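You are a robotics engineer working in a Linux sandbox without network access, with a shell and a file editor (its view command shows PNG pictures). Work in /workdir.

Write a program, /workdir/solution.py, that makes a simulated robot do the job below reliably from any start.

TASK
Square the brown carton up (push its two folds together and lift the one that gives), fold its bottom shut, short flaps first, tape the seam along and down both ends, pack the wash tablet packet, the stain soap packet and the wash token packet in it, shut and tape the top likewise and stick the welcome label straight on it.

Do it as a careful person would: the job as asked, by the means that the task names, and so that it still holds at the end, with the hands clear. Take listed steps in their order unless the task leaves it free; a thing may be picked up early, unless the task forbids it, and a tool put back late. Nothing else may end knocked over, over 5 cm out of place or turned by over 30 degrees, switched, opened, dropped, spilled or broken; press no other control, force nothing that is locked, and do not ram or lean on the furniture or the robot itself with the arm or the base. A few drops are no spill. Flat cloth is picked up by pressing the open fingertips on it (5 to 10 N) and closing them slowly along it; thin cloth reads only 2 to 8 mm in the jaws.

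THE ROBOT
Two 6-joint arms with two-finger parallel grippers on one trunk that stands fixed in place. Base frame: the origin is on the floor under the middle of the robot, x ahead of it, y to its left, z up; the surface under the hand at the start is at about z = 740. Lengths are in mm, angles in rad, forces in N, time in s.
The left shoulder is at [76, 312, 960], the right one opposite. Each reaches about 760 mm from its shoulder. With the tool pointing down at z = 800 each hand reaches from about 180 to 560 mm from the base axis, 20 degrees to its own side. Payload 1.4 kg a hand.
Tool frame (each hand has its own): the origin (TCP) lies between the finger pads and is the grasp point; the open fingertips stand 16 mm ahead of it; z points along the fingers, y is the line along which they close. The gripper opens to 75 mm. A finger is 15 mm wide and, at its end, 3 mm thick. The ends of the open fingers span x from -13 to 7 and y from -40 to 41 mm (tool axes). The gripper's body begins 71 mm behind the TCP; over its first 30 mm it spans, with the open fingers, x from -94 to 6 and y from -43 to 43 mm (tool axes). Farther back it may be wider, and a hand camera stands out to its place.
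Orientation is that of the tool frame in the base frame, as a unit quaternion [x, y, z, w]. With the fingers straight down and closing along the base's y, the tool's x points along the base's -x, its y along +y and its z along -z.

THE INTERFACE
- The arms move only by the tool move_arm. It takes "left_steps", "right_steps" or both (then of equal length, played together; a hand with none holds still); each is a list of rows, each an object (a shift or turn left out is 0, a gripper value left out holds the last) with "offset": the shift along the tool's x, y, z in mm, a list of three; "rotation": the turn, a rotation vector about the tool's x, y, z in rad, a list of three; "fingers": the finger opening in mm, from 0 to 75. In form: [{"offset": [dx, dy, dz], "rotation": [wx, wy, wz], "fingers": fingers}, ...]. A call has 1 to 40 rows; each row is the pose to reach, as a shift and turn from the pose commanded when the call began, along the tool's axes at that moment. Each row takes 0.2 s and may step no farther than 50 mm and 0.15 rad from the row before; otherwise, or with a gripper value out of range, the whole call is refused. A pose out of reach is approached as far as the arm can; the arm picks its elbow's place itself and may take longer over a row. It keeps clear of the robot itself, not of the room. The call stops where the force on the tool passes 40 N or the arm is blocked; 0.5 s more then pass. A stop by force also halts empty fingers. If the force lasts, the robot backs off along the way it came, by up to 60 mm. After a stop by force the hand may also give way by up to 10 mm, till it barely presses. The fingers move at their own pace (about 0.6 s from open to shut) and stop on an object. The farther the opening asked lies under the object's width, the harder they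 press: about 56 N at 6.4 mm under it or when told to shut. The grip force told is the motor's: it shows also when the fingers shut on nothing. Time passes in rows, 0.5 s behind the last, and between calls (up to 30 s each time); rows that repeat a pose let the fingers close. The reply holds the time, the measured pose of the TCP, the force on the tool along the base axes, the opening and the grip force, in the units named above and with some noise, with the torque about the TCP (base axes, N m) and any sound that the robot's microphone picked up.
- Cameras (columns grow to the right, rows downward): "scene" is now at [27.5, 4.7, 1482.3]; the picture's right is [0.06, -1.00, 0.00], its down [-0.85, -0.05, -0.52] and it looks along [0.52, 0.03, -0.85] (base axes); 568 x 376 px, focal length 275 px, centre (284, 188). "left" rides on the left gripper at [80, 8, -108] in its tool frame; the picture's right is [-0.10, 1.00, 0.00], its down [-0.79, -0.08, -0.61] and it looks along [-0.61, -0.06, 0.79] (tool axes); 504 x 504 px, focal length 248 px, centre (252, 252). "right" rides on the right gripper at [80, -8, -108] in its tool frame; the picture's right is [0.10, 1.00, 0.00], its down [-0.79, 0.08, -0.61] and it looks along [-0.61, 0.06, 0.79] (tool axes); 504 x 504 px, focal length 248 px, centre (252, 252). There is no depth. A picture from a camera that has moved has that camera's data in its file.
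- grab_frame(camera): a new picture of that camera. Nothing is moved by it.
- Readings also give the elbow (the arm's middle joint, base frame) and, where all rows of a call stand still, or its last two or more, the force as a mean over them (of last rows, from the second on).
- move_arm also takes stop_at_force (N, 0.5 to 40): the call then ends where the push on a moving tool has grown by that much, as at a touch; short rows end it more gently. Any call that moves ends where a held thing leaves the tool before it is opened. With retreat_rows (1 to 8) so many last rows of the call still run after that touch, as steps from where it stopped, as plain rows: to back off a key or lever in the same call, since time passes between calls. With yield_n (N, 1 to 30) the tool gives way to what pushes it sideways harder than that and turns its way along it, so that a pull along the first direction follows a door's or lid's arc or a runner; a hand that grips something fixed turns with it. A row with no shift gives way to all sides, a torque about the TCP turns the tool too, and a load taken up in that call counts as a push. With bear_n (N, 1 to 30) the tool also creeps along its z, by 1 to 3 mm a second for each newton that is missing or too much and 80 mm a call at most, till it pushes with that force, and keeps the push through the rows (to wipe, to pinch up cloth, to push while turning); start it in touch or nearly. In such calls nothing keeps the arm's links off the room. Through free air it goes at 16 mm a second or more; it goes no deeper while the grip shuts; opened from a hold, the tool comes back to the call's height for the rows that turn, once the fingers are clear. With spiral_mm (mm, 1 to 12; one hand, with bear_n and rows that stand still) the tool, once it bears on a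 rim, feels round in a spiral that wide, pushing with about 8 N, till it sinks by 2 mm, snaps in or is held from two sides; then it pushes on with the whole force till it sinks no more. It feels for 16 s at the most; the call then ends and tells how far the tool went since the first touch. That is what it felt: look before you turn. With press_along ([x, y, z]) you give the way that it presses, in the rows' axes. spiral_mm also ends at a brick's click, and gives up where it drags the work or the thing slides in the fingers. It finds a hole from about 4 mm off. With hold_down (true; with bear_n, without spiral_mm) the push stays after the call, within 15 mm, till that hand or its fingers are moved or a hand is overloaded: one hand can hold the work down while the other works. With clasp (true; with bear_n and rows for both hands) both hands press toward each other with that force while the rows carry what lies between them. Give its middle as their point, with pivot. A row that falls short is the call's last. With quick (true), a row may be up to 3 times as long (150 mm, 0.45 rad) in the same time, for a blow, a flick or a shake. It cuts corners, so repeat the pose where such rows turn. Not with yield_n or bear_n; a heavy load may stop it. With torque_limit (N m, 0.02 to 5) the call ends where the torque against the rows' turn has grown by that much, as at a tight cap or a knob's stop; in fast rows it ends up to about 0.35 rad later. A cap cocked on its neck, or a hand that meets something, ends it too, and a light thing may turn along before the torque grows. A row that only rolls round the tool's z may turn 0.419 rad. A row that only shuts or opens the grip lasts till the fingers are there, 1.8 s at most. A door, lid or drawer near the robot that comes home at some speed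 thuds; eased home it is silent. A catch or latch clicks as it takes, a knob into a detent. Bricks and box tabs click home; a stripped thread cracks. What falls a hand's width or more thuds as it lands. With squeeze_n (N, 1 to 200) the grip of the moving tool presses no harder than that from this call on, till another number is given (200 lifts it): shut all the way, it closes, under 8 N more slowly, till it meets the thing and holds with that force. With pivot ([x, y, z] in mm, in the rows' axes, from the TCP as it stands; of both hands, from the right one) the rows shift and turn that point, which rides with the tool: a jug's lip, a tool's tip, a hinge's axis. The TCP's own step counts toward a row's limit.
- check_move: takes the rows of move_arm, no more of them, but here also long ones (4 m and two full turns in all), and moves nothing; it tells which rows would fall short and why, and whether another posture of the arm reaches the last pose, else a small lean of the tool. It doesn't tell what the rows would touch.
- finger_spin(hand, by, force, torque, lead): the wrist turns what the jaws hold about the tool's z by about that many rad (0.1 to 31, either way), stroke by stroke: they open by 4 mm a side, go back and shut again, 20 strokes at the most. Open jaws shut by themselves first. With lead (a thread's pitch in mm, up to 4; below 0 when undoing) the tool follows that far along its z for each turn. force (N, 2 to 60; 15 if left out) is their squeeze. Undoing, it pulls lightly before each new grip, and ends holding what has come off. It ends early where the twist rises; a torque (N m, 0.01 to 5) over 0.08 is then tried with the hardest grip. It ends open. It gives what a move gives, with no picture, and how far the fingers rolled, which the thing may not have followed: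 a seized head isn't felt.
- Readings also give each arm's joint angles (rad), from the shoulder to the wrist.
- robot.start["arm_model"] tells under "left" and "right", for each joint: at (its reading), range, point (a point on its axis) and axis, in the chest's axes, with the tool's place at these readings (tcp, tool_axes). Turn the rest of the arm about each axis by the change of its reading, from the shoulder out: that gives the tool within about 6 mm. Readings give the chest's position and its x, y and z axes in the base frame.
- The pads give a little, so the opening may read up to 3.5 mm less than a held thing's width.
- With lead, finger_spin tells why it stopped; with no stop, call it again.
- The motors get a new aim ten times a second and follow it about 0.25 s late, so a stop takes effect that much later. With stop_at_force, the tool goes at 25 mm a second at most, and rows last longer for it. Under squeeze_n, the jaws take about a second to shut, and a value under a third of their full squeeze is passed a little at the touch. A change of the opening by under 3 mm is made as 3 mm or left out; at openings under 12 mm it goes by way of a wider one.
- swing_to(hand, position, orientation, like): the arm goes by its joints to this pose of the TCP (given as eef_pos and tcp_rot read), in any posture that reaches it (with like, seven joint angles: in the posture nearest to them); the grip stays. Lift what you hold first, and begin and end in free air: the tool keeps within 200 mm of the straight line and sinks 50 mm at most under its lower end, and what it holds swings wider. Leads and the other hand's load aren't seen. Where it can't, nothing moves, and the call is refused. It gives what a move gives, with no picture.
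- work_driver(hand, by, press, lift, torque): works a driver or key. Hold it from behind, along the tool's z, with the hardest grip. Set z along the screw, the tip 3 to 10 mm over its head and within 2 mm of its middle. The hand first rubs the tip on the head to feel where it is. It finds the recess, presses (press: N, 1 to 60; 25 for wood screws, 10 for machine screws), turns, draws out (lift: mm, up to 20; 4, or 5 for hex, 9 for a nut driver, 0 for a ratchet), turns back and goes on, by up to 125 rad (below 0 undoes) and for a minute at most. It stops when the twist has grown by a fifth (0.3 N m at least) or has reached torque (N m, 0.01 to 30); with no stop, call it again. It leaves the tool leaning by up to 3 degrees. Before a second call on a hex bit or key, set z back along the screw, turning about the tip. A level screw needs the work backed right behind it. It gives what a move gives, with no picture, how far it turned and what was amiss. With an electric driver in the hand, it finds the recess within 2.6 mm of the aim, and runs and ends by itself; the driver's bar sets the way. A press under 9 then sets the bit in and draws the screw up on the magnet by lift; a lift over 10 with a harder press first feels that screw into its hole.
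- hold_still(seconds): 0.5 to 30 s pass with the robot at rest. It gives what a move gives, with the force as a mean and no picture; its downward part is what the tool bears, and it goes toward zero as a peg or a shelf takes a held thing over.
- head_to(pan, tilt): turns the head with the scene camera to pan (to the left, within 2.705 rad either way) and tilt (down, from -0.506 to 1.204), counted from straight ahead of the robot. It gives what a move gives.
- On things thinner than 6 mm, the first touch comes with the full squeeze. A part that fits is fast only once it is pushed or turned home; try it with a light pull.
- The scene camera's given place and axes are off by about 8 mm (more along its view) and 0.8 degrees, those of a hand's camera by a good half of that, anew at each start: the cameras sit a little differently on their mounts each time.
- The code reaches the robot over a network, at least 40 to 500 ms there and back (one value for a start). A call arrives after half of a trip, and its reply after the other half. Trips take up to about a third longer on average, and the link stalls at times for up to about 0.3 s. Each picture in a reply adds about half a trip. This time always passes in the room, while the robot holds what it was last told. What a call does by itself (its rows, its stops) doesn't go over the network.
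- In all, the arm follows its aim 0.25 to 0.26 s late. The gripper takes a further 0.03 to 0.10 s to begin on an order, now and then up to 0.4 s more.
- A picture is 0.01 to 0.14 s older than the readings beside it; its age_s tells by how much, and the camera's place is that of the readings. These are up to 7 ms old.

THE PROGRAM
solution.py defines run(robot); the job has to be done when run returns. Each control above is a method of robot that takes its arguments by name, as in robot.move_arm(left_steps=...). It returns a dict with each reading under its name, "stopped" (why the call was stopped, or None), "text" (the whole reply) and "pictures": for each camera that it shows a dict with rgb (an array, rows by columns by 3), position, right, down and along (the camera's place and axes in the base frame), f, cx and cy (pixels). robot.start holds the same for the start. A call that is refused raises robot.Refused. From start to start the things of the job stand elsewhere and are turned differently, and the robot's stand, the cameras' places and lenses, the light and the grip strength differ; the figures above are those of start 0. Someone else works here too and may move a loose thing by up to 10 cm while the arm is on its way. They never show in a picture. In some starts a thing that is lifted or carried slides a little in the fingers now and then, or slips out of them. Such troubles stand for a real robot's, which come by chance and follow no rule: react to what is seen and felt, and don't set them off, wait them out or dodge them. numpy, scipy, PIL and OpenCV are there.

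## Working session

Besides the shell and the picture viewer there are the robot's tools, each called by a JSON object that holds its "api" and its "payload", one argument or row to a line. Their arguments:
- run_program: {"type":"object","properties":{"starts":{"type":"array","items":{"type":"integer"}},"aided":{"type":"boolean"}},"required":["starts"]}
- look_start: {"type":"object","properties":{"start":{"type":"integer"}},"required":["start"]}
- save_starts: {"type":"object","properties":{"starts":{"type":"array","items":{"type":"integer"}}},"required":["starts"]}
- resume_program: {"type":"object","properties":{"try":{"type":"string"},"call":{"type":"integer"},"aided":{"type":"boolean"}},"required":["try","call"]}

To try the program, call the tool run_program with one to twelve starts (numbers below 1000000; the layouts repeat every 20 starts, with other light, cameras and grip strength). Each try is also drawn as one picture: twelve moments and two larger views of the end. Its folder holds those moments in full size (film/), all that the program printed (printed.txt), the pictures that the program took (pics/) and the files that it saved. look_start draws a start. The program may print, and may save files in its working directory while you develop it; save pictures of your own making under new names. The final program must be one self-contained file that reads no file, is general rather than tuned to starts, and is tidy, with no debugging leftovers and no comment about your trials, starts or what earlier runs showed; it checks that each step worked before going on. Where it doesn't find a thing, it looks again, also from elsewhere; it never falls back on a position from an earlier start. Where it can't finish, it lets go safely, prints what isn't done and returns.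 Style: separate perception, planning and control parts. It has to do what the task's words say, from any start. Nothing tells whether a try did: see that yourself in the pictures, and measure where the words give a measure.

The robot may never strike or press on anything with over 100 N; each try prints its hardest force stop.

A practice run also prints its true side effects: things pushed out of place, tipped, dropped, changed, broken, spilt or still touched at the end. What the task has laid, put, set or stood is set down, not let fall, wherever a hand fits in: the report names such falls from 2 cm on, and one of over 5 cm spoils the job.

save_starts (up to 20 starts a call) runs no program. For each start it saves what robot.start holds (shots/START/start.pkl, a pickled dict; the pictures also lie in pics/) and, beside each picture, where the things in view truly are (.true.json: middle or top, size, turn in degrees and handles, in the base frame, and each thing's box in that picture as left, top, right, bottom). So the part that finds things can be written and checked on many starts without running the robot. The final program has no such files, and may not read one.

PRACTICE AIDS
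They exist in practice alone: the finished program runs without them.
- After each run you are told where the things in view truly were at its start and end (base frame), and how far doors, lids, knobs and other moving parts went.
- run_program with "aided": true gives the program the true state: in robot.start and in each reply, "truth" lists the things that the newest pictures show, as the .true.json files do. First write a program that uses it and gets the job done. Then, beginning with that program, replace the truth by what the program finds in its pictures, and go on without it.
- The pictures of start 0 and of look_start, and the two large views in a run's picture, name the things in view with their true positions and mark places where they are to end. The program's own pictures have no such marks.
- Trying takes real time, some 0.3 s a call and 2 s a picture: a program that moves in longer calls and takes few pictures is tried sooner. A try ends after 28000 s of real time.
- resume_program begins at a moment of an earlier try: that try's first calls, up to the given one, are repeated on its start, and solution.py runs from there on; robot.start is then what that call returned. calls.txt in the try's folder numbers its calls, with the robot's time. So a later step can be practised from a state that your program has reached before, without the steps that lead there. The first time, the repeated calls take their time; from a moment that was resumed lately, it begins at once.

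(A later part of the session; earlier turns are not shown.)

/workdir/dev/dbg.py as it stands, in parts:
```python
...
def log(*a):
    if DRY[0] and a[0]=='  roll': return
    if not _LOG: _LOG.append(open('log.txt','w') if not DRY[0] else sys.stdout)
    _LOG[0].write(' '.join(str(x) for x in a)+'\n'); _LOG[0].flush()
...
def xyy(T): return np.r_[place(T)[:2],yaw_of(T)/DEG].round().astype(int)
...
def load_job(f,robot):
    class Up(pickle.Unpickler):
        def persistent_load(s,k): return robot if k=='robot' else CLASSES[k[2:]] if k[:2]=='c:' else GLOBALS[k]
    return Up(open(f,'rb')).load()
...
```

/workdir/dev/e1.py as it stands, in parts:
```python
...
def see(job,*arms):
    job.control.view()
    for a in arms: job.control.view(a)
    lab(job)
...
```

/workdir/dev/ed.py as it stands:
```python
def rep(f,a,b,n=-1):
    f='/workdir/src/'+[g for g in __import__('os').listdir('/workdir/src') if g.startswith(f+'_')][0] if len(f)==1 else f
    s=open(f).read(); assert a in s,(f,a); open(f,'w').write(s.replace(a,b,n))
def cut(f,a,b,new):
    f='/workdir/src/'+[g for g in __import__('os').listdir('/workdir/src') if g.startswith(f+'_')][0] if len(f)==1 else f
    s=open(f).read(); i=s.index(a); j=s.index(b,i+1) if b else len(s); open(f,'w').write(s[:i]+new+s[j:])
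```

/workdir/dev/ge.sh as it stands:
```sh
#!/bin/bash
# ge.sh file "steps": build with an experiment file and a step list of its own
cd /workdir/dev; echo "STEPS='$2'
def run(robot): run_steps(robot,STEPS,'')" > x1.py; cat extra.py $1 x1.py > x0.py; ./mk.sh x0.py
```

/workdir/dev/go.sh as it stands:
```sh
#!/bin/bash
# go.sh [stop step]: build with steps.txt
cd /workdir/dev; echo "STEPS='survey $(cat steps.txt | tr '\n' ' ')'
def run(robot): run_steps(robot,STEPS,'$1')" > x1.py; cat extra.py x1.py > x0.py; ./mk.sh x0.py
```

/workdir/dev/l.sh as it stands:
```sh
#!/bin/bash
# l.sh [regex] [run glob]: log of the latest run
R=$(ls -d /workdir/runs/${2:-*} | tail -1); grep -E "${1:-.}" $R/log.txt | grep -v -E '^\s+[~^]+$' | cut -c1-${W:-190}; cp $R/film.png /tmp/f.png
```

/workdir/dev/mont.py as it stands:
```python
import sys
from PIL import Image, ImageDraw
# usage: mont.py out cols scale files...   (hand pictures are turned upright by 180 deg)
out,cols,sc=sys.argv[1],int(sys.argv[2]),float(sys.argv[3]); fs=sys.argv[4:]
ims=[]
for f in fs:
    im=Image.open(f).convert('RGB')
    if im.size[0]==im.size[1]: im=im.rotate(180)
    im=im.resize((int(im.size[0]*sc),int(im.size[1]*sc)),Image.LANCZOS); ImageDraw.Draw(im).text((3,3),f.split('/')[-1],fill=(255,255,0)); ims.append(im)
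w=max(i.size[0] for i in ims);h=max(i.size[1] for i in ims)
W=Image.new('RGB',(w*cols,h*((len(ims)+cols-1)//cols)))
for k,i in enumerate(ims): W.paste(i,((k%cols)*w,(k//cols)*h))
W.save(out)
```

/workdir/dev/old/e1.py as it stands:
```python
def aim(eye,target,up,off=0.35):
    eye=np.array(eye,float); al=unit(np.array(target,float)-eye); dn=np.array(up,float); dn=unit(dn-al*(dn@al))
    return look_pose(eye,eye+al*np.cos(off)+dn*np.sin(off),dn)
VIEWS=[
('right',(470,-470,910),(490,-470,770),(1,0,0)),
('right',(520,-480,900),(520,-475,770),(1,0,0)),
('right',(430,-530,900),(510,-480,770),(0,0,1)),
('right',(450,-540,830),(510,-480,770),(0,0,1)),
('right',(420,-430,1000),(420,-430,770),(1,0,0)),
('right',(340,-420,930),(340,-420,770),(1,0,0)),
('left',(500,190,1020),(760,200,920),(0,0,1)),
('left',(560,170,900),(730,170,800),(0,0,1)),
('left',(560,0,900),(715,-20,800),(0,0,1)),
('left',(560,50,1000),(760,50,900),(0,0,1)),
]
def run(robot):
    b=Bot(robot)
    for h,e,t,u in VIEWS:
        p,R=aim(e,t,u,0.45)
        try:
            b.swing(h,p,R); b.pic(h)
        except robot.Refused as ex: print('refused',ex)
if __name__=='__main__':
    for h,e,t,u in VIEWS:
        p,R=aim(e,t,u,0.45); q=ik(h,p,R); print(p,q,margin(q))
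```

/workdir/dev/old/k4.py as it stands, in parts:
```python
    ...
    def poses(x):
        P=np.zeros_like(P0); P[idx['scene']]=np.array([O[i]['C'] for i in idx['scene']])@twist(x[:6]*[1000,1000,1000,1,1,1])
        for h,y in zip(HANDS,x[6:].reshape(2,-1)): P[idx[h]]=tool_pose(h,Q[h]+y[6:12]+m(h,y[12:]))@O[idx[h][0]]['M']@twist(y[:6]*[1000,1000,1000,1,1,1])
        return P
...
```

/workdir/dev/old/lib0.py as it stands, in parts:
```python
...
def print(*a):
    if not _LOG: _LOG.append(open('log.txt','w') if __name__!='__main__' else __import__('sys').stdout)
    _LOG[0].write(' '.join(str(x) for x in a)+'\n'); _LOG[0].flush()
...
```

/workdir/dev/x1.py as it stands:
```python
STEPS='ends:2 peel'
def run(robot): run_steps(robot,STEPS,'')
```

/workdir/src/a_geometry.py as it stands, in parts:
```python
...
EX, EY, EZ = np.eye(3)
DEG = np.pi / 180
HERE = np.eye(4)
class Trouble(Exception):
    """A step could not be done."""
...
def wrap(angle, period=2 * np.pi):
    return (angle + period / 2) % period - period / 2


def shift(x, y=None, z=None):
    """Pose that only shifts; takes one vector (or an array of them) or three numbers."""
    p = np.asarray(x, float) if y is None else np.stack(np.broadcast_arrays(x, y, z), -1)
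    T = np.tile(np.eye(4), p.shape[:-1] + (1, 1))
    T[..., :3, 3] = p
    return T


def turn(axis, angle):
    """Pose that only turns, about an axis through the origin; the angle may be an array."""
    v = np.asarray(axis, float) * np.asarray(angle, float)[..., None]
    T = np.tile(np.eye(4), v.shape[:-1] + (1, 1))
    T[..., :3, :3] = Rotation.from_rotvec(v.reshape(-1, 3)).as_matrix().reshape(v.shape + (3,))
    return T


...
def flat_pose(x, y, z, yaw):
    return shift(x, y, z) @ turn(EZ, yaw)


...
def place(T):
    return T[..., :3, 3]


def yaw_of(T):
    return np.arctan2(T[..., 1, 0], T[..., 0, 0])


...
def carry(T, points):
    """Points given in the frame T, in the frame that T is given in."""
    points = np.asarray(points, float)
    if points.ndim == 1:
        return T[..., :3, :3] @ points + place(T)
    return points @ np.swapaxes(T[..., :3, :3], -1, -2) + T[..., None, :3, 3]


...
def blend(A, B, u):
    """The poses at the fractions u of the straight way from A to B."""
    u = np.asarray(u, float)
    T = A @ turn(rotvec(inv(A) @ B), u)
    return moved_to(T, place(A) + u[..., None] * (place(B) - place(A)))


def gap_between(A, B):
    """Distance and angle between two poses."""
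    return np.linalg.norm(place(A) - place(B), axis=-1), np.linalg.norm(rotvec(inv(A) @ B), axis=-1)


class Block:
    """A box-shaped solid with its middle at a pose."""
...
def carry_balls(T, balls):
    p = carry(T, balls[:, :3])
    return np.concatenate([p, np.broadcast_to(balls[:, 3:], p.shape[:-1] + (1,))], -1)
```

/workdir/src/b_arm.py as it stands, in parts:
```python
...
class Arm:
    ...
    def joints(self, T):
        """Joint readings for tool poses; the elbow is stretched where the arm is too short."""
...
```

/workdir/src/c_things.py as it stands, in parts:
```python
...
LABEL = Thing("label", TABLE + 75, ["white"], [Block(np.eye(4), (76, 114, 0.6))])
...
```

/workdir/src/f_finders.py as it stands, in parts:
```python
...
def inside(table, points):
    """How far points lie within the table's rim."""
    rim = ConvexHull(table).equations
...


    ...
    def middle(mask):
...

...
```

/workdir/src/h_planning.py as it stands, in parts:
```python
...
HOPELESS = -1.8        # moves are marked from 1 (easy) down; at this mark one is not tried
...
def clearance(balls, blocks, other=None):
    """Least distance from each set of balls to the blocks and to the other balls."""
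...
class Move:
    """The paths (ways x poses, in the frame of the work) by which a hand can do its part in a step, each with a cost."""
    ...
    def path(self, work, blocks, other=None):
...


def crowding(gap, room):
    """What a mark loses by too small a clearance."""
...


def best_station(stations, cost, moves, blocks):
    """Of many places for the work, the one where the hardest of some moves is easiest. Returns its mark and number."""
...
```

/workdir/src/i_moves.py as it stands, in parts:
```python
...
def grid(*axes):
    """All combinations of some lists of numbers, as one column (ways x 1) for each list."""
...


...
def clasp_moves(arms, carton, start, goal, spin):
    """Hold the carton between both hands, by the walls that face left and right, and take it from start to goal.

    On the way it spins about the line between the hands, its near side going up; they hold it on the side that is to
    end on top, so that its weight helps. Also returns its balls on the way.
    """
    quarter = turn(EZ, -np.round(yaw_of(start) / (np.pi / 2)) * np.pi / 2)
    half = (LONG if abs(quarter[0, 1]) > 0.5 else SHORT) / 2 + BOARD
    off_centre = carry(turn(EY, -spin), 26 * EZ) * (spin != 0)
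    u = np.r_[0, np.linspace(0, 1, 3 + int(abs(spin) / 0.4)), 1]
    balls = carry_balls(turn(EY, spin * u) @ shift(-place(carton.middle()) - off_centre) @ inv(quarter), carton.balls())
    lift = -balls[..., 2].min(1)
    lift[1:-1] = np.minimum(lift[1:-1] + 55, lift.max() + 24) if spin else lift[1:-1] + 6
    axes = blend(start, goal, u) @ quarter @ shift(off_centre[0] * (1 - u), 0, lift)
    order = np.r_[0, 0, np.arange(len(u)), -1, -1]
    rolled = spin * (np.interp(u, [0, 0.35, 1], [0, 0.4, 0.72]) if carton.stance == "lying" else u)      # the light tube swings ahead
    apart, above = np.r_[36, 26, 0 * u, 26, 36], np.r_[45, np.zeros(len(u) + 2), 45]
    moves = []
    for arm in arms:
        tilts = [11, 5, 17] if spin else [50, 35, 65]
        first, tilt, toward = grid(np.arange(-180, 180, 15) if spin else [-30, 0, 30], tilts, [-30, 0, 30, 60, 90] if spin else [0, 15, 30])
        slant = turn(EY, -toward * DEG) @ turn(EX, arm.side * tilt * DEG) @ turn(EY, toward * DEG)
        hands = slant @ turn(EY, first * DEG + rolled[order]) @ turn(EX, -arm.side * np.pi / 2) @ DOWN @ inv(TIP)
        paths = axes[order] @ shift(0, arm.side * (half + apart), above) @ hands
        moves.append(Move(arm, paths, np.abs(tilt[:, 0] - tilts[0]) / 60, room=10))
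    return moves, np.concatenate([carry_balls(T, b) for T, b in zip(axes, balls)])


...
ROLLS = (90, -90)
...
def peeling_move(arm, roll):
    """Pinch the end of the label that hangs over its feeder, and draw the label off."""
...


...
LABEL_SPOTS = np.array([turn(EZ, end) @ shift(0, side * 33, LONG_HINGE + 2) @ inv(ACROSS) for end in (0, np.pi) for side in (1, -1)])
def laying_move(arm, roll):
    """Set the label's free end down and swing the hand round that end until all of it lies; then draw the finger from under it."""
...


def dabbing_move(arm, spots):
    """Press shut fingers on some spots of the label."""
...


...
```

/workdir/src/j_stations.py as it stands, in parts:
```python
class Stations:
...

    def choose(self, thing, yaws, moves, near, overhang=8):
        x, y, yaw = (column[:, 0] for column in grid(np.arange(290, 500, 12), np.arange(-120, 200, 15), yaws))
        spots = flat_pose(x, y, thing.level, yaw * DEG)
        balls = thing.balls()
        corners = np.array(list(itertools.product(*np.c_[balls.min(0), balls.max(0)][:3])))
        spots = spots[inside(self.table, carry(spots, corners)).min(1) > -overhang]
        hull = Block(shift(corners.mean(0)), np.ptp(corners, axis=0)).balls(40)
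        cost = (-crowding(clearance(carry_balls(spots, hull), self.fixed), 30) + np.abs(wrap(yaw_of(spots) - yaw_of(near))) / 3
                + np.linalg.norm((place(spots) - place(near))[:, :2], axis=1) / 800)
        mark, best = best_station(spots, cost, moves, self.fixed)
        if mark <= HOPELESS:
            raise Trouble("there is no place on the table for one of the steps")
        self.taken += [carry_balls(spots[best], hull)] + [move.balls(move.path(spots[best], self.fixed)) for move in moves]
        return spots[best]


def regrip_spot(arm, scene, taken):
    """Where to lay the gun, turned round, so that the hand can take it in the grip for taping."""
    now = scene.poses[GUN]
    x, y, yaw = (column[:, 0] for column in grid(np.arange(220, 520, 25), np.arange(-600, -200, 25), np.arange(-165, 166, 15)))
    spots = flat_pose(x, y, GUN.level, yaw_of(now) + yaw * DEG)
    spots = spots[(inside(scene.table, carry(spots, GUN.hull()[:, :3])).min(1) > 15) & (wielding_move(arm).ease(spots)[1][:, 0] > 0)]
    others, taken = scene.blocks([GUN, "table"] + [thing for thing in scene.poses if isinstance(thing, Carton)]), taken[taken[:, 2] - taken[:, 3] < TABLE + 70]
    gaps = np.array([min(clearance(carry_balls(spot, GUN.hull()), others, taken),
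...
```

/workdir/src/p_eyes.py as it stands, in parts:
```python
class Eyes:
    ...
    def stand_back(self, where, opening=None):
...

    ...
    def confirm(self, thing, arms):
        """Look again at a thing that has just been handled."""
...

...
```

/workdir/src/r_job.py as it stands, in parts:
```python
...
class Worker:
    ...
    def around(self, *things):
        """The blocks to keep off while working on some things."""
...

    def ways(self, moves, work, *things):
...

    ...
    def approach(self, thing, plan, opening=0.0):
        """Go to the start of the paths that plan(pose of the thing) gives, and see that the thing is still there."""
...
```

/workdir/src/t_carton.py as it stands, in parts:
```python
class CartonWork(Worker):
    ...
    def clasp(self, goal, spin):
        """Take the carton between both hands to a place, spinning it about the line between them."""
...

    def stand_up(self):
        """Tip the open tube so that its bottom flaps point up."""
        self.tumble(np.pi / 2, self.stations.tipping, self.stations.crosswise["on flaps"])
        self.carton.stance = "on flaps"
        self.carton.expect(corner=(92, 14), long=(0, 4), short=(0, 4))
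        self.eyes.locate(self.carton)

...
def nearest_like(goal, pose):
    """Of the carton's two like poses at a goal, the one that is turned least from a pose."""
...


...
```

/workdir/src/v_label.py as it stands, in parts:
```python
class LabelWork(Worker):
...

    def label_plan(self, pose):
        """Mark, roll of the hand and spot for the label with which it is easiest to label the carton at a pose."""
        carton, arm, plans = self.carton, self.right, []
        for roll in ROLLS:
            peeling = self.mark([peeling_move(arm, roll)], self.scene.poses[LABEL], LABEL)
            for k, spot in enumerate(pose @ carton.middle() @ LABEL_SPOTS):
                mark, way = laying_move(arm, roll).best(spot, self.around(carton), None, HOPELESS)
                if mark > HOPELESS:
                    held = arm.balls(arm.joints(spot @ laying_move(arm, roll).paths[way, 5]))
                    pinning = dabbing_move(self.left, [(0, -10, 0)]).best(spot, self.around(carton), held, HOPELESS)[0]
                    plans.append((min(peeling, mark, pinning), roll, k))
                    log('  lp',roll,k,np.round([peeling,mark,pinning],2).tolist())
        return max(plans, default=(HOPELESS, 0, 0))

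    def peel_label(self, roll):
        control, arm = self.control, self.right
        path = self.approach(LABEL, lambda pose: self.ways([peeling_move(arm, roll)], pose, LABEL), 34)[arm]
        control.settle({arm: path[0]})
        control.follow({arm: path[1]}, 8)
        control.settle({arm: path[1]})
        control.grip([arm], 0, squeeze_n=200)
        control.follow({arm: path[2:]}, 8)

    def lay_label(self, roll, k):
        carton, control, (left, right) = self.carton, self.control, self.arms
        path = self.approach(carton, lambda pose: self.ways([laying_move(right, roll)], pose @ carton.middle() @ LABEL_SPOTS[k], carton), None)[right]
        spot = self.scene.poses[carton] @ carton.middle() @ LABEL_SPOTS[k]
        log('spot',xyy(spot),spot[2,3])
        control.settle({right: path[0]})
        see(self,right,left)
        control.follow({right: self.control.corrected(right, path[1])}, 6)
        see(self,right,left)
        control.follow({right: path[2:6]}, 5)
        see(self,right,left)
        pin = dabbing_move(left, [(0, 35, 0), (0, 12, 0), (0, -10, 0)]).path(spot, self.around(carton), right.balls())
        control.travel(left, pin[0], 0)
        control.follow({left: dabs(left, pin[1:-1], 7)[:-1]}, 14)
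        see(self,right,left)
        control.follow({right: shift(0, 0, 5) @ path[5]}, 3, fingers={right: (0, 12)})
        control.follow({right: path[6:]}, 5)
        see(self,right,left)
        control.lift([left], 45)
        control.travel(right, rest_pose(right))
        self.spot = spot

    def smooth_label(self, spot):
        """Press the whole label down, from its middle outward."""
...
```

```bash
cd /workdir; cat src/h_planning.py
```

```text
# ======================================================================================================================
# Planning
# ======================================================================================================================


HOPELESS = -1.8        # moves are marked from 1 (easy) down; at this mark one is not tried


class Scene:
    """Where the table and the things are, as last seen."""

    def __init__(self):
        self.table, self.poses = None, {}
        self.unseen = [Block(shift(600, 0, 780), (800, 1400, 80)), Block(shift(800, 100, 870), (460, 700, 280))] + self.sides(-480, 460)

    @staticmethod
    def sides(right, left):
        """Nothing is known of the room beside the table, so the arms keep out of it."""
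        return [Block(shift(0, y, 1000), (700, 200, 2000), "room") for y in (right - 190, left + 190)]

    def blocks(self, without=()):
        """All that the arms must keep off, but for some things or the table."""
        things = [b for thing, pose in self.poses.items() if thing not in without for b in thing.blocks(pose)]
        return things + self.unseen + [b.grown(8) for b in ROBOT_BLOCKS] + ([] if "table" in without else [TABLE_BLOCK])

    def outlines(self, without=()):
        return [b for thing, pose in self.poses.items() if thing not in without for b in thing.outline(pose)]


def clearance(balls, blocks, other=None):
    """Least distance from each set of balls to the blocks and to the other balls."""
    least = np.full(balls.shape[:-2], 200.0)
    low, high = balls[..., :3].reshape(-1, 3).min(0) - 100, balls[..., :3].reshape(-1, 3).max(0) + 100
    for block in blocks:
        corners = block.corners()
        if (corners.max(0) > low).all() and (corners.min(0) < high).all():
            least = np.minimum(least, (block.distance(balls[..., :3]) - balls[..., 3]).min(-1))
    if other is not None:
        least = np.minimum(least, ball_gap(balls, other))
    return least


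def ball_gap(a, b):
    p, q = a[..., :3], b[..., :3]
    d2 = (p ** 2).sum(-1)[..., :, None] + (q ** 2).sum(-1)[..., None, :] - 2 * p @ np.swapaxes(q, -1, -2)
    return (np.sqrt(np.maximum(d2, 0)) - a[..., :, None, 3] - b[..., None, :, 3]).min((-1, -2))


def orientations(axis, cone, step=10 * DEG, rolls=24):
    """Tool orientations whose z lies within a cone round an axis, and the angle of each from that axis."""
    base = frame(np.zeros(3), axis, EX if abs(unit(axis)[0]) < 0.9 else EY)
    found, tilts = [], []
    for tilt in np.arange(0, cone + 1e-6, step):
        for way in np.linspace(0, 2 * np.pi, max(1, int(2 * np.pi * np.sin(tilt) / step)), endpoint=False):
            found.append(base @ turn((np.cos(way), np.sin(way), 0), tilt) @ turn(EZ, np.arange(rolls) * 2 * np.pi / rolls))
            tilts += [tilt] * rolls
    return np.concatenate(found), np.array(tilts)


class Move:
    """The paths (ways x poses, in the frame of the work) by which a hand can do its part in a step, each with a cost."""

    def __init__(self, arm, paths, cost=0.0, opening=0.0, load=NOTHING, room=15.0):
        self.arm, self.paths, self.room = arm, np.reshape(paths, (-1,) + np.shape(paths)[-3:]), room
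        self.cost = np.broadcast_to(cost, np.shape(paths)[:-3]).ravel()
        self.hand = arm.hand_balls(opening, load)
        self.stout = np.r_[arm.hand_balls(opening, NOTHING)[:, 3] > 0, np.zeros(len(load), bool)]    # all but fingers and load

    def within(self, T):
        """The same move, for a frame in which its own frame is T."""
        move = copy.copy(self)
        move.paths = T @ self.paths
        return move

    def balls(self, path):
        return self.arm.balls(self.arm.joints(path), self.hand).reshape(-1, 4)

    def clear_of(self, blocks, least=3.0):
        """Drop the ways on which the hand, but for its fingertips, meets blocks that go with the work."""
        body = self.hand[(self.hand[:, 2] < -10) & (self.hand[:, 2] > -200)]
        keep = clearance(carry_balls(self.paths, body), blocks).min(1) > least
        self.paths, self.cost = self.paths[keep], self.cost[keep]
        return self

    def ease(self, work):
        """Postures for a place of the work (or for many), and a mark up to 1 for each way by its reach and cost."""
        q = self.arm.joints(work[..., None, None, :, :] @ self.paths)
        margin = np.where(np.abs(np.diff(q, axis=-2)).max((-1, -2), initial=0) > 1.6, -1, joint_margin(q).min(-1))
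        return q, np.minimum(margin / 0.3, 1) - self.cost - 3 * (margin < 0.02)

    def best(self, work, blocks, other=None, beat=-np.inf):
        """Mark and number of the best way, with clearance taken into account; ways that can't beat a mark are skipped."""
        q, bound = self.ease(work)
        order, found = np.argsort(-bound), (-np.inf, 0)
        for i in range(0, len(order), 8):
            batch = order[i:i + 8]
            if max(found[0], beat) >= bound[batch[0]]:
                break
            balls = self.arm.balls(q[batch], self.hand)
            stout = np.r_[self.stout, np.ones(balls.shape[-2] - len(self.stout), bool)]
            gap = np.minimum(clearance(balls, blocks, other), (balls[..., 2] - balls[..., 3])[..., stout].min(-1) - TABLE + 4).min(1)
            found = max(found, *zip(bound[batch] + crowding(gap, self.room), batch))
        return found

    def path(self, work, blocks, other=None):
        mark, way = self.best(work, blocks, other, HOPELESS)
        if mark <= HOPELESS:
            raise Trouble("the %s hand has no posture for the step" % self.arm.name)
        return work @ self.paths[way]


def crowding(gap, room):
    """What a mark loses by too small a clearance."""
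    return -1.5 * np.clip(1 - gap / room, 0, 3) ** 2 - 2 * (gap < 0)


def best_station(stations, cost, moves, blocks):
    """Of many places for the work, the one where the hardest of some moves is easiest. Returns its mark and number."""
    bound = -np.asarray(cost, float) + 1
    for move in moves:
        hopeful = np.flatnonzero(bound > HOPELESS)
        for some in np.array_split(hopeful, 1 + len(hopeful) * move.paths[..., 0, 0].size // 100000) if len(hopeful) else []:
            bound[some] = np.minimum(bound[some], move.ease(stations[some])[1].max(-1) - cost[some])
    found = (HOPELESS, 0)
    for i in np.argsort(-bound):
        mark = bound[i]
        for move in moves:
            if mark > found[0] + 0.01:
                mark = min(mark, move.best(stations[i], blocks, None, found[0] + cost[i])[0] - cost[i])
        found = max(found, (mark, i)) if mark > found[0] + 0.01 else found
    return found


def route(arm, start, goal, hand, blocks, other, room=22.0):
    """Postures from start to goal between which straight joint moves keep clear."""
    ends = arm.balls(np.array([start, goal]), hand)
    end_gaps = clearance(ends, blocks, other)
    least_bend = min(FOREARM_BEND + 0.55, start[2], goal[2]) - 0.01

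    def free(a, b):
        q = np.linspace(a, b, int(np.abs(b - a).max() / 0.035) + 2)
        balls = arm.balls(q, hand)
        away = np.linalg.norm(balls[:, None, :, :3] - ends[..., :3], axis=-1).max(-1)
        need = np.minimum(room, (np.minimum(end_gaps, room) - 3 + 0.12 * away).min(1))
        return (clearance(balls, blocks, other) >= need).all() and (q[:, 2] > least_bend).all()

    def shortened(way):
        kept, i = [way[0]], 0
        while i < len(way) - 1:
            i = next(j for j in range(len(way) - 1, i, -1) if j == i + 1 or free(way[i], way[j]))
            kept.append(way[i])
        return kept

    def escapes(q):
        T = arm.pose(q)
        tries = [shift(0, 0, up) @ T @ shift(0, 0, -back) for up, back in
                 ((60, 0), (0, 50), (60, 50), (130, 0), (130, 70), (220, 60), (0, 120))]
        return [e for e in arm.joints(np.array(tries)) if joint_margin(e) > 0.02 and free(q, e)]

    if free(start, goal):
        return [start, goal]
    trees = [[[q]] + [[q, e] for e in escapes(q)] for q in (start, goal)]
    for a, b in sorted(itertools.product(*trees), key=lambda ab: np.abs(np.diff(ab[0] + ab[1][::-1], axis=0)).sum()):
        if free(a[-1], b[-1]):
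            return shortened(a + b[::-1])
    rng = np.random.default_rng(0)
    for n in range(500):
        grow, meet = trees[n % 2], trees[1 - n % 2]
        aim = np.clip(start + (goal - start) * rng.random() + rng.normal(size=6) * (0.25 + n / 800) - [0, 0.15, 0.1, 0, 0, 0],
                      JOINT_LOW + 0.1, JOINT_HIGH - 0.1)
        near = min(grow, key=lambda way: np.linalg.norm(way[-1] - aim))
        aim = near[-1] + (aim - near[-1]) * min(1, 0.6 / np.linalg.norm(aim - near[-1]))
        if free(near[-1], aim):
            grow.append(near + [aim])
            far = min(meet, key=lambda way: np.linalg.norm(way[-1] - aim))
            if free(aim, far[-1]):
                way = grow[-1] + far[::-1]
                return shortened(way[::-1] if n % 2 else way)
    raise Trouble("the %s arm finds no free way" % arm.name)


def slide_route(thing, start, goal, blocks, table, room=12.0):
    """Poses along which a thing slides over the table from start to goal, bent round what is in the way."""
    half = np.linspace(0, 1, 7)
    bends = np.array([shift(dx, dy, 0) @ blend(start, goal, u) for u in (0.5, 0, 1)
                      for dx in (0, -40, 40, -90, 90) for dy in (0, -40, 40, -100, 100, -180, 180)])
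    routes = np.array([np.r_[blend(start, bend, half), blend(bend, goal, half[1:])] for bend in bends])
    gaps = clearance(carry_balls(routes, thing.balls()), blocks)
    lack = np.maximum(np.minimum(room, gaps[:, [0, -1]].min(1, keepdims=True)) - gaps, 0).max(1)
    lack += np.maximum(min(40, inside(table, place(start))) - inside(table, place(routes)), 0).max(1)
    steps, turns = gap_between(routes[:, :-1], routes[:, 1:])
    return routes[np.argmin(np.hypot(steps, 100 * turns).sum(1) + 40 * lack)]


def rest_pose(arm):
    """Where a hand waits: beside the work and out of the scene camera's way."""
    return arm.pose(np.array([-0.35, -0.15, 1.55, 1.0, np.pi / 2, -0.1]) - arm.zero)


def watch_pose(arm):
    """Where a hand's camera sees the work from the side."""
    return arm.pose(np.array([-0.5, -0.1, 1.8, 1.15, 0.7, 0.2]) - arm.zero)


def view_axis(arm):
    """The middle of that part of a hand's picture which the fingers leave free, as a frame in the tool frame."""
    return arm.camera @ turn(EX, 22 * DEG)


def survey_postures(arm, scene, count=10):
    """Postures that differ as much as they can while the hand's camera looks at the table's middle."""
    q = np.random.default_rng(1).uniform([-0.3, -0.6, 0.9, -1.0, 0.6, -1.8], [1.3, 1.0, 2.4, 1.35, 2.55, 1.8], (6000, 6))
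    eyes = arm.pose(q) @ view_axis(arm)
    sight = np.array([500, 50 * arm.side, TABLE]) - place(eyes)
    far = np.linalg.norm(sight, axis=1)
    q = q[(np.sum(sight * eyes[:, :3, 2], 1) > 0.93 * far) & (far > 230) & (far < 480) & (-sight[:, 2] > 0.45 * far)]
    q = q[clearance(arm.balls(q), scene.blocks(), arm.other.balls()) > 65]
    picked = [q[np.linalg.norm(q - q.mean(0), axis=1).argmin()]]
    while len(picked) < count:
        picked.append(q[np.linalg.norm(q[:, None] - picked, axis=-1).min(1).argmax()])
    return sorted(picked, key=lambda posture: -posture[5] * arm.side)
```

```bash
cd /workdir/dev; cat base.py; ls ../runs/086_start12 ../runs/072_start12 | grep -v png; python3 - <<'E'
from ed import *
rep('j','''    def choose(self, thing, yaws, moves, near, overhang=8):
        x, y, yaw = (column[:, 0] for column in grid(np.arange(290, 500, 12), np.arange(-120, 200, 15), yaws))
        spots = flat_pose(x, y, thing.level, yaw * DEG)
        balls = thing.balls()
        corners = np.array(list(itertools.product(*np.c_[balls.min(0), balls.max(0)][:3])))
        spots = spots[inside(self.table, carry(spots, corners)).min(1) > -overhang]
        hull = Block(shift(corners.mean(0)), np.ptp(corners, axis=0)).balls(40)
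        cost = (-crowding(clearance(carry_balls(spots, hull), self.fixed), 30) + np.abs(wrap(yaw_of(spots) - yaw_of(near))) / 3
                + np.linalg.norm((place(spots) - place(near))[:, :2], axis=1) / 800)
        mark, best = best_station(spots, cost, moves, self.fixed)
        if mark <= HOPELESS:
            raise Trouble("there is no place on the table for one of the steps")
        self.taken += [carry_balls(spots[best], hull)] + [move.balls(move.path(spots[best], self.fixed)) for move in moves]
        return spots[best]
''','''    def choose(self, thing, yaws, moves, near, overhang=8):
        spot = carton_spot(thing, yaws, moves, near, self.table, self.fixed, overhang)
        self.taken += [carry_balls(spot, bounds(thing).balls(40))] + [move.balls(move.path(spot, self.fixed)) for move in moves]
        return spot


def bounds(thing):
    centres = thing.balls()[:, :3]
    return Block(shift((centres.min(0) + centres.max(0)) / 2), np.ptp(centres, axis=0))


def carton_spot(carton, yaws, moves, near, table, blocks, overhang=8):
    """The best place for doing some moves on the carton, not far from another place."""
    x, y, yaw = (column[:, 0] for column in grid(np.arange(290, 500, 12), np.arange(-120, 200, 15), yaws))
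    spots, hull = flat_pose(x, y, carton.level, yaw * DEG), bounds(carton)
    spots = spots[inside(table, carry(spots, hull.corners())).min(1) > -overhang]
    cost = (-crowding(clearance(carry_balls(spots, hull.balls(40)), blocks), 30) + np.abs(wrap(yaw_of(spots) - yaw_of(near), np.pi)) / 3
            + np.linalg.norm((place(spots) - place(near))[:, :2], axis=1) / 800)
    mark, best = best_station(spots, cost, moves, blocks)
    if mark <= HOPELESS:
        raise Trouble("there is no place on the table for one of the steps")
    return spots[best]
''')
E
cat > t9.py <<'E'
from base import *
import glob
job=load_job(glob.glob('/workdir/runs/072_start12/ck_ends*638.pkl')[0],None)[0]
c=job.carton; R,L=job.right,job.left; P=job.scene.poses[c]; print(xyy(P),c.stance,c.shape/DEG)
for roll in ROLLS:
    m=laying_move(R,roll); print(roll,job.mark([peeling_move(R,roll)],job.scene.poses[LABEL]@(turn(EZ,np.pi) if job.scene.poses[LABEL][0,1]<0 else HERE),LABEL))
    mv=Move(R,c.middle()@LABEL_SPOTS[:,None,None]@m.paths,m.cost,12,room=2)
    t=time.time(); S=carton_spot(c,np.arange(-105,61,15),[mv],P,job.scene.table,job.around(c)); print(xyy(S),job.mark([mv],S,c),time.time()-t)
    G=nearest_like(S,P)
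    for u in(1,.5):
        g=blend(P,G,u); print(u,job.mark(clasp_moves(job.arms,c,P,g,0)[0],HERE,c), job.mark(clasp_moves(job.arms,c,g,G,0)[0],HERE,c))
E
./go.sh; python3 t9.py
```

```text
import glob,sys,pickle
exec(''.join(open(f).read() for f in sorted(glob.glob('/workdir/src/[a-y]_*.py')))+open('/workdir/dev/dbg.py').read()); DRY[0]=True
def draw(view,blocks,behind=(),k=1,col=(0,255,0),im=None):
    if im is None: im=cv2.resize(view.raw[...,::-1],None,fx=k,fy=k,interpolation=cv2.INTER_CUBIC)
    o=Outline(view,view.pose,blocks,behind,2,spacing=4)
    for p,f in zip(o.pixels,o.free): cv2.circle(im,tuple(((p+.5)*k-.5).round().astype(int).tolist()),1 if k>1.5 else 0,col if f else (255,0,255),-1)
    return im
def mont(I,cols,f='/tmp/a.png'):
    h=max(i.shape[0] for i in I); w=max(i.shape[1] for i in I); I=[np.pad(i,((0,h-i.shape[0]),(0,w-i.shape[1]),(0,0))) for i in I]; I+=[I[0]*0]*(-len(I)%cols)
    cv2.imwrite(f,np.vstack([np.hstack(I[i:i+cols]) for i in range(0,len(I),cols)]))
def survey_data(st):
    d=pickle.load(open(sorted(glob.glob(f'/workdir/runs/*_start{st}/data.pkl'))[-1],'rb')); arms=[Arm('left'),Arm('right')]
    for a in arms: a.camera=d['mount'][a.name]
    d['truth']={**tdict(__import__('lay').truth(st).values()),**d['truth']}
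    return d,arms
def views_of(d,arms,cam=np.eye(4)):
    V={'scene':[],'left':[],'right':[]}
    for s in d['shots']:
        for a in arms: a.q=s['q'][a.name]
        a=[a for a in arms if a.name==s['cam']]
        V[s['cam']].append(View(s['pic'],a[0].pose()@a[0].camera if a else told_pose(s['pic'])@cam,np.concatenate([a.hiding() for a in arms])))
    return V
def true_blocks(t):
    T,W,_=carton_from_truth(t)
    return carton_blocks(T,W*DEG)+[Block(true_pose(v),v['size'],n) for n,v in t.items() if 'packet' in n]
../runs/072_start12:
calls.txt
ck_ends:2_638.pkl
ck_fetch_gun:2_565.pkl
ck_fold_long_flap,job.left:2_524.pkl
ck_fold_long_flap,job.right:2_552.pkl
ck_fold_short_flaps:2_483.pkl
ck_hold_flaps_down:2_576.pkl
ck_lay_gun_down:2_632.pkl
ck_lengthwise:2_498.pkl
ck_tape:2_615.pkl
film
log.txt
pics
printed.txt
solution.py

../runs/086_start12:
calls.txt
ck_peel_671.pkl
film
log.txt
pics
printed.txt
solution.py
[383 -11 137] on bottom [89.  92.6 91.6 86.9 87.9]
90 0.9375
[386 -15 -75] 1.0 0.6686768531799316
1 -inf 0.75
0.5 0.7383835511272498 0.21522388376468815
-90 -0.43474617120629144
[374 -15 -15] 1.0 0.569896936416626
1 1.0 1.0
0.5 1.0 1.0
```

```bash
cd /workdir/dev; python3 - <<'E'
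from ed import *
rep('i','quarter = turn(EZ, -np.round(yaw_of(start) / (np.pi / 2)) * np.pi / 2)','quarter = turn(EZ, -np.round(yaw_of(start if spin else blend(start, goal, 0.5)) / (np.pi / 2)) * np.pi / 2)')
rep('t','''    def stand_up(self):''','''    def move_shut(self, goal):
        """Take the shut carton to a place, in stages if the hands cannot turn it so far at once."""
        carton = self.carton
        for _ in range(5):
            pose = self.scene.poses[carton]
            if np.less(gap_between(pose, nearest_like(goal, pose)), (20, 0.1)).all():
                return
            stages = blend(pose, nearest_like(goal, pose), np.array([1, 0.7, 0.5, 0.3]))
            marks = [self.mark(clasp_moves(self.arms, carton, pose, stage, 0)[0], HERE, carton) for stage in stages]
            self.clasp(stages[np.argmax(np.minimum(marks, 0.1))], 0)
            self.eyes.confirm(carton, self.arms)

    def stand_up(self):''')
cut('v','    def label_plan','    def peel_label','''    def present(self):
        """Turn the carton so that the hand can lay the label on it. Returns the roll of the hand that suits the feeder too."""
        carton, arm, scene = self.carton, self.right, self.scene
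        roll = max(ROLLS, key=lambda roll: self.mark([peeling_move(arm, roll)], scene.poses[LABEL], LABEL))
        move = laying_move(arm, roll)
        anywhere = Move(arm, carton.middle() @ LABEL_SPOTS[:, None, None] @ move.paths, move.cost, 12, room=2)
        self.move_shut(carton_spot(carton, np.arange(-105, 61, 15), [anywhere], scene.poses[carton], scene.table, self.around(carton)))
        return roll

    def label_spot(self, pose, roll):
        """Of the places for the label on the carton at a pose, the one where both hands have the most room."""
        arm, move, blocks = self.right, laying_move(self.right, roll), self.around(self.carton)

        def mark(spot):
            laying, way = move.best(spot, blocks, None, HOPELESS)
            held = arm.balls(arm.joints(spot @ move.paths[way, 5]))
            return min(laying, dabbing_move(self.left, [(0, -10, 0)]).best(spot, blocks, held, HOPELESS)[0])

        return max(pose @ self.carton.middle() @ LABEL_SPOTS, key=mark)

''')
cut('v','    def lay_label','        log(','''    def lay_label(self, roll):
        carton, control, (left, right) = self.carton, self.control, self.arms
        path = self.approach(carton, lambda pose: self.ways([laying_move(right, roll)], self.label_spot(pose, roll), carton), None)[right]
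        spot = self.label_spot(self.scene.poses[carton], roll)
''')
E
cat >> e1.py <<'E'
def pres(job):
    if job.scene.poses[LABEL][0,1]<0: job.scene.poses[LABEL]=job.scene.poses[LABEL]@turn(EZ,np.pi)
    job.roll=job.present()
def pe(job): job.peel_label(job.roll); see(job,job.right)
def la(job): job.lay_label(job.roll)
def sm(job): job.smooth_label(job.spot); job.eyes.stand_back(rest_pose); see(job,job.left,job.right)
E
./ge.sh e1.py "ends:2 pres pe la sm"
```

```text
(no output)
```

{"api": "resume_program", "payload": {
  "try": "072_start12",
  "call": 638,
  "aided": true
}}

```text
start 12: the program ran to its end; ended at 1241 s after 81 calls; force stops 0; side effects: none; picture: runs/087_start12/film.png
truly, at the start (base frame, mm): brown carton middle [425.0, 180.0, 742.0], turned -101.0 degrees; wash tablet packet middle [461.0, 400.0, 758.0], turned -92.0 degrees; brown carton inside top [381.0, 189.0, 818.0], turned -101.0 degrees; stain soap packet middle [345.0, 424.0, 755.0], turned 143.0 degrees; wash token packet middle [207.0, 299.0, 755.0], turned 116.0 degrees; welcome label middle [547.0, -224.0, 815.0], turned -82.0 degrees; brown carton back bottom flap middle [308.0, 50.0, 751.0], turned to 0.0 degrees (shut 90.0, open 0.0); brown carton left bottom flap middle [348.0, 231.0, 748.0], turned to 0.0 degrees (shut 90.0, open 0.0); brown carton back wall middle [395.0, 33.0, 751.0], turned to 178.0 degrees (shut 90.0, open 0.0); brown carton front bottom flap middle [338.0, 197.0, 742.0], turned to 0.0 degrees (shut 90.0, open 0.0); brown carton left wall middle [432.0, 214.0, 748.0], turned to 2.0 degrees (shut 90.0, open 0.0); brown carton back top flap middle [482.0, 15.0, 751.0], turned to 0.0 degrees (shut 90.0, open 0.0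); brown carton left top flap middle [515.0, 197.0, 748.0], turned to 0.0 degrees (shut 90.0, open 0.0); brown carton front top flap middle [512.0, 162.0, 742.0], turned to 0.0 degrees (shut 90.0, open 0.0); leaflet middle [676.0, 176.0, 873.0], turned -105.0 degrees
truly, at the end (base frame, mm): welcome label middle [547.0, -225.0, 816.0], turned -82.0 degrees; red tape gun middle [435.0, -409.0, 769.0], turned 53.0 degrees; brown carton right top flap middle [402.0, -87.0, 839.0], turned to 90.0 degrees (shut 90.0, open 0.0); label feeder middle [573.0, -220.0, 777.0], turned -82.0 degrees
truly, parts that move: brown carton back bottom flap turns from 90 (shut) to 0 (open) degrees: 0 at the start, 0 to 90 on the way, 90 at the end; brown carton left bottom flap turns from 90 (shut) to 0 (open) degrees: 0 at the start, 0 to 0 on the way, 0 at the end; brown carton back wall turns from 90 (shut) to 0 (open) degrees: 178 at the start, 91.8 to 178 on the way, 91.8 at the end; brown carton front bottom flap turns from 90 (shut) to 0 (open) degrees: 0 at the start, 0 to 0 on the way, 0 at the end; brown carton left wall turns from 90 (shut) to 0 (open) degrees: 2 at the start, 2 to 88.2 on the way, 88.2 at the end; brown carton back top flap turns from 90 (shut) to 0 (open) degrees: 0 at the start, 0 to 90.3 on the way, 90.3 at the end; brown carton left top flap turns from 90 (shut) to 0 (open) degrees: 0 at the start, 0 to 90 on the way, 90 at the end; brown carton front top flap turns from 90 (shut) to 0 (open) degrees: 0 at the start, 0 to 90.3 on the way, 90.2 at the end
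```

```bash
cd /workdir/dev; ./l.sh 'STEP|FAIL|SEE|  L |spot|Error|Trouble|HALT|line ' | head -50; ls ../runs/087_start12/pics | tail -30 | tr '\n' ' '
```

```text
STEP pres
SEE #643 carton 1.62 [395 -20 138] [87 87 92 85 88] err [-0.8 -1.7  0.3] z792 W88 BT=90 FT=90 LT=90 RB=90 RT=90
SEE #648 carton 1.56 [397 -22 138] [87 86 92 86 88] err [ 0.9 -2.9 -0.2] z792 W88 BB=90 BT=90 FT=90 LT=90 RB=90 RT=90
SEE #659 carton 1.62 [385 -19 104] [88 86 92 91 88] err [-1.5 -3.7  1. ] z792 W88 BB=90 BT=90 FT=90 LT=90 RB=90 RT=90
STEP pe
SEE #663 label 1.90 [ 541 -222  -81] err [-6.3  1.6  0.5]
   L {'centre': [547.0, -225.0, 816.0], 'size': [76.0, 114.0, 0.0], 'yaw': -82.0, 'tilt': 1, 'foot_top_z': [815.0, 816.0]}
STEP la
SEE #676 carton 1.87 [384 -13 103] [89 87 92 89 88] err [-2.4  2.   0.2] z792 W88 BB=90 BT=90 FT=90 LT=90 RT=90
spot [352 -20  13] 845.4000000000001
   L {'centre': [547.0, -225.0, 816.0], 'size': [76.0, 114.0, 0.0], 'yaw': -82.0, 'tilt': 1, 'foot_top_z': [815.0, 816.0]}
   L {'centre': [547.0, -225.0, 816.0], 'size': [76.0, 114.0, 0.0], 'yaw': -82.0, 'tilt': 1, 'foot_top_z': [815.0, 816.0]}
   L {'centre': [547.0, -225.0, 816.0], 'size': [76.0, 114.0, 0.0], 'yaw': -82.0, 'tilt': 1, 'foot_top_z': [815.0, 816.0]}
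   L {'centre': [547.0, -225.0, 816.0], 'size': [76.0, 114.0, 0.0], 'yaw': -82.0, 'tilt': 1, 'foot_top_z': [815.0, 816.0]}
   L {'centre': [547.0, -225.0, 816.0], 'size': [76.0, 114.0, 0.0], 'yaw': -82.0, 'tilt': 1, 'foot_top_z': [815.0, 816.0]}
STEP sm
   L {'centre': [547.0, -225.0, 816.0], 'size': [76.0, 114.0, 0.0], 'yaw': -82.0, 'tilt': 1, 'foot_top_z': [815.0, 816.0]}
   L {'centre': [547.0, -225.0, 816.0], 'size': [76.0, 114.0, 0.0], 'yaw': -82.0, 'tilt': 1, 'foot_top_z': [815.0, 816.0]}
   L {'centre': [547.0, -225.0, 816.0], 'size': [76.0, 114.0, 0.0], 'yaw': -82.0, 'tilt': 1, 'foot_top_z': [815.0, 816.0]}
755_right.json 755_right.png 756_left.json 756_left.png 759_scene.json 759_scene.png 760_right.json 760_right.png 761_left.json 761_left.png 764_scene.json 764_scene.png 765_right.json 765_right.png 766_left.json 766_left.png 771_scene.json 771_scene.png 772_left.json 772_left.png 779_scene.json 779_scene.png 780_left.json 780_left.png 782_scene.json 782_scene.png 783_left.json 783_left.png 784_right.json 784_right.png 
```

```bash
cd /workdir/dev; W=170 ./l.sh | sed -n '/STEP pe/,/STEP la/p' | grep -v box; ls ../runs/087_start12/pics/*.png | sed 's/.*\///' | tr '\n' ' '; cat last.sh; cat ../src/f_finders.py | sed -n 1,125p
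```

```text
STEP pe
   #661 t1132 r [ 463 -228  838] lag [-1  3 -2] F [ 0  1 -3] w 33.9 m0.43
SEE #663 label 1.90 [ 541 -222  -81] err [-6.3  1.6  0.5]
   #664 t1133 r [ 462 -237  842] lag [ 0  1 -2] F [ 3  1 -3] w 33.9 m0.42
   #665 t1134 r [ 461 -235  842] lag [ 0  0 -1] F [ 1 -1 -2] w 33.9 m0.42
   #666 t1136 r [ 495 -230  815] lag [-2 -1  0] F [ 0 -1  1] w 33.9 m0.55
   #667 t1136 r [ 498 -228  816] lag [-1 -1  1] F [-1  0  1] w 33.9 m0.55
   #668 t1137 r [ 498 -228  816] lag [-1  0  2] F [ 0 -1 -1] w 33.9 m0.55
   #669 t1138 r [ 493 -229  809] lag [-5 -1 -5] F [-1  0  0] w 0.0 m0.55
   #670 t1143 r [ 477 -232  952] lag [ 0  0 -3] F [ 0  0 -1] w 0.0 m0.55
   L {'centre': [547.0, -225.0, 816.0], 'size': [76.0, 114.0, 0.0], 'yaw': -82.0, 'tilt': 1, 'foot_top_z': [815.0, 816.0]}
CK pe 673
   cpu 0
STEP la
707_scene.png 708_left.png 709_right.png 712_scene.png 713_left.png 714_right.png 723_scene.png 724_left.png 725_right.png 728_scene.png 729_right.png 737_scene.png 738_right.png 741_scene.png 742_right.png 746_scene.png 747_right.png 748_left.png 750_scene.png 751_right.png 752_left.png 754_scene.png 755_right.png 756_left.png 759_scene.png 760_right.png 761_left.png 764_scene.png 765_right.png 766_left.png 771_scene.png 772_left.png 779_scene.png 780_left.png 782_scene.png 783_left.png 784_right.png #!/bin/bash
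# last.sh "left:-1 scene:-2 ..." [cols] [scale]: montage of pictures of the latest run
R=$(ls -d /workdir/runs/* | tail -1); F=""
for s in $1; do c=${s%%:*}; i=${s##*:}; F="$F $(python3 -c "import glob;f=sorted(glob.glob('$R/pics/*_$c.png'),key=lambda s:int(s.split('/')[-1].split('_')[0]));print(f[$i])")"; done
python3 /workdir/dev/mont.py /tmp/a.png ${2:-3} ${3:-1} $F
# ======================================================================================================================
# Perception: finding the things
# ======================================================================================================================

COLOURS = {     # least and greatest brightness, redness and yellowness
    "table": ((1.8, 0.42, -0.2), (2.7, 1.2, 0.14)), "card": ((2.2, -0.02, 0.15), (3.25, 0.25, 0.44)),
    "tape": ((2.2, 0.2, 0.47), (3.15, 0.75, 1.1)), "red": ((2.72, 0.55, -0.2), (3.2, 1.4, 0.2)),
    "white": ((3.05, -0.14, -0.14), (4, 0.09, 0.11)), "blue": ((1.8, -1.3, -1.4), (3.2, -0.28, -0.42)),
    "green": ((1.8, -1.5, 0.2), (3.2, -0.42, 1.1)), "yellow": ((2.3, -0.12, 0.72), (3.3, 0.17, 1.8))}


def coloured(view, colours):
    return np.any([cv2.inRange(view.tones, *COLOURS[c]) for c in colours], 0) & ~view.hidden


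def patches(mask, bridge=1):
    """The pixels of each connected patch of a mask, largest first; gaps of some pixels are bridged."""
    labels, _ = ndimage.label(cv2.dilate(np.uint8(mask), np.ones((bridge, bridge))))
    labels *= mask
    sizes = np.bincount(labels.ravel())[1:]
    return [np.argwhere(labels == k + 1)[:, ::-1] for k in np.argsort(-sizes)[:12] if sizes[k] >= 12]


def filled(view, pixels, mask=None):
    """Mask of the convex hull of some pixels, drawn into a given mask or a new one."""
    mask = np.zeros(view.size[::-1], np.uint8) if mask is None else mask
    return cv2.fillConvexPoly(mask, cv2.convexHull(np.int32(8 * np.clip(pixels, -3000, 3000))), 1, shift=3)


def silhouette(view, blocks):
    mask = np.zeros(view.size[::-1], np.uint8)
    for block in blocks:
        if (carry(inv(view.pose), block.corners())[:, 2] > 0).all():
            filled(view, view.project(block.corners()), mask)
    return mask > 0


def open_to_view(view, blocks):
    return ~view.hidden & ~silhouette(view, list(blocks) + ROBOT_BLOCKS[:1])


def find_table(view):
    """Corners of the part of the table top that the view shows."""
    found = patches(ndimage.binary_opening(coloured(view, ["table"]), iterations=2), 3)
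    if not found or len(found[0]) < 4000:
        raise Trouble("the table is not in sight")
    return cv2.convexHull(np.float32(view.on_level(found[0], TABLE)[:, :2]))[:, 0]


def inside(table, points):
    """How far points lie within the table's rim."""
    rim = ConvexHull(table).equations
    return -(np.asarray(points)[..., :2] @ rim[:, :2].T + rim[:, 2]).max(-1)


def overlaid(view, thing, patch, known, yaw, level):
    """Share of overlap and pose of a thing that is shifted, at one yaw, until its silhouette covers a patch best."""
    def middle(mask):
        moments = cv2.moments(np.uint8(mask))
        return np.array([moments["m10"], moments["m01"]]) / max(moments["m00"], 1)

    def drawn():
        return silhouette(view, thing.outline(pose)) & known

    centre = middle(patch)
    spot = view.on_level(centre, level)
    pose = flat_pose(*spot[:2], thing.level, yaw)
    for _ in range(2):
        mask = drawn()
        pose = shift(spot - view.on_level(middle(mask) if mask.any() else centre, level)) @ pose
    x, y, w, h = cv2.boundingRect(np.uint8(patch))
    reach, window = 2 + max(w, h) // 6, np.s_[max(0, y - h // 2):y + h + h // 2, max(0, x - w // 2):x + w + w // 2]
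    shifts = np.moveaxis(np.mgrid[-reach:reach + 1, -reach:reach + 1][::-1], 0, -1)
    common = cv2.matchTemplate(np.pad(np.float32(patch[window]), reach), np.float32(drawn()[window]), cv2.TM_CCORR)
    best = np.unravel_index(np.argmax(common - 0.5 * np.sum(shifts ** 2, -1)), common.shape)
    pose = shift(view.on_level(centre + shifts[best], level) - spot) @ pose
    mask = drawn()
    return (mask & patch).sum() / (mask | patch).sum(), pose


def rough_poses(view, thing, table, behind=()):
    """Poses at which a thing's silhouette covers a patch of its colours, each with the share of overlap; best first."""
    corners = np.concatenate([b.corners() for b in thing.parts])
    top = thing.level + corners[:, 2].max()
    space = np.array([(x, y, z) for x, y in table for z in (TABLE, top)])
    mask = coloured(view, thing.colours)
    if np.all(carry(inv(view.pose), space)[:, 2] > 0):
        mask &= filled(view, view.project(space)) > 0
    known = open_to_view(view, behind)
    scale = view.f / (view.pose[2, 3] - top + 100)
    if thing in PACKETS:
        near = ndimage.distance_transform_edt(~mask) < 8 * scale + 1
        for pixels in patches(coloured(view, ["white"])):
            if len(pixels) < 5000 * scale ** 2 and near[pixels[:, 1], pixels[:, 0]].mean() > 0.1:
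                mask[pixels[:, 1], pixels[:, 0]] = True
    found = []
    for pixels in patches(mask & known, 2 + int(scale * (20 if thing is GUN else 6 if thing in PACKETS else 0)))[:4]:
        patch = filled(view, pixels) > 0
        if len(thing.parts) > 1:
            patch[:] = False
            patch[pixels[:, 1], pixels[:, 0]] = True
        patch &= known
        tried = [overlaid(view, thing, patch, known, yaw, (thing.level + top) / 2) for yaw in np.arange(0, thing.period - 1e-3, 7.5 * DEG)]
        scores = np.array([score for score, _ in tried])
        found += [tried[k] for k in np.flatnonzero((scores >= np.roll(scores, 1)) & (scores > np.roll(scores, -1)))]
    return sorted([f for f in found if inside(table, place(f[1])) > -30], key=lambda f: -f[0])


def slid(pose, x):
    """A pose shifted over the table by x[0], x[1] and turned about the vertical through it by x[2]."""
    return moved_to(turn(EZ, x[2]) @ pose, place(pose) + [x[0], x[1], 0])


def refine(views, thing, pose, behind=()):
    """Fit a thing's outline to the views, from a pose nearby. Returns a mark up to 2, the pose and the change of shape."""
    cameras = [view.pose for view in views]
    x, _, share = fit_outline(views, lambda x: (thing.outline(slid(pose, x), x[3:]), cameras), np.r_[8, 8, 0.12, thing.doubt],
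                              None, behind, tries=150)
    right, seen = 0, 1
    for view in views:
        drawn = silhouette(view, thing.outline(slid(pose, x), x[3:])) & open_to_view(view, behind)
        right, seen = right + np.sum(drawn & ~coloured(view, ["table"])), seen + drawn.sum()
    return share + right / seen, slid(pose, x), x[3:]
```

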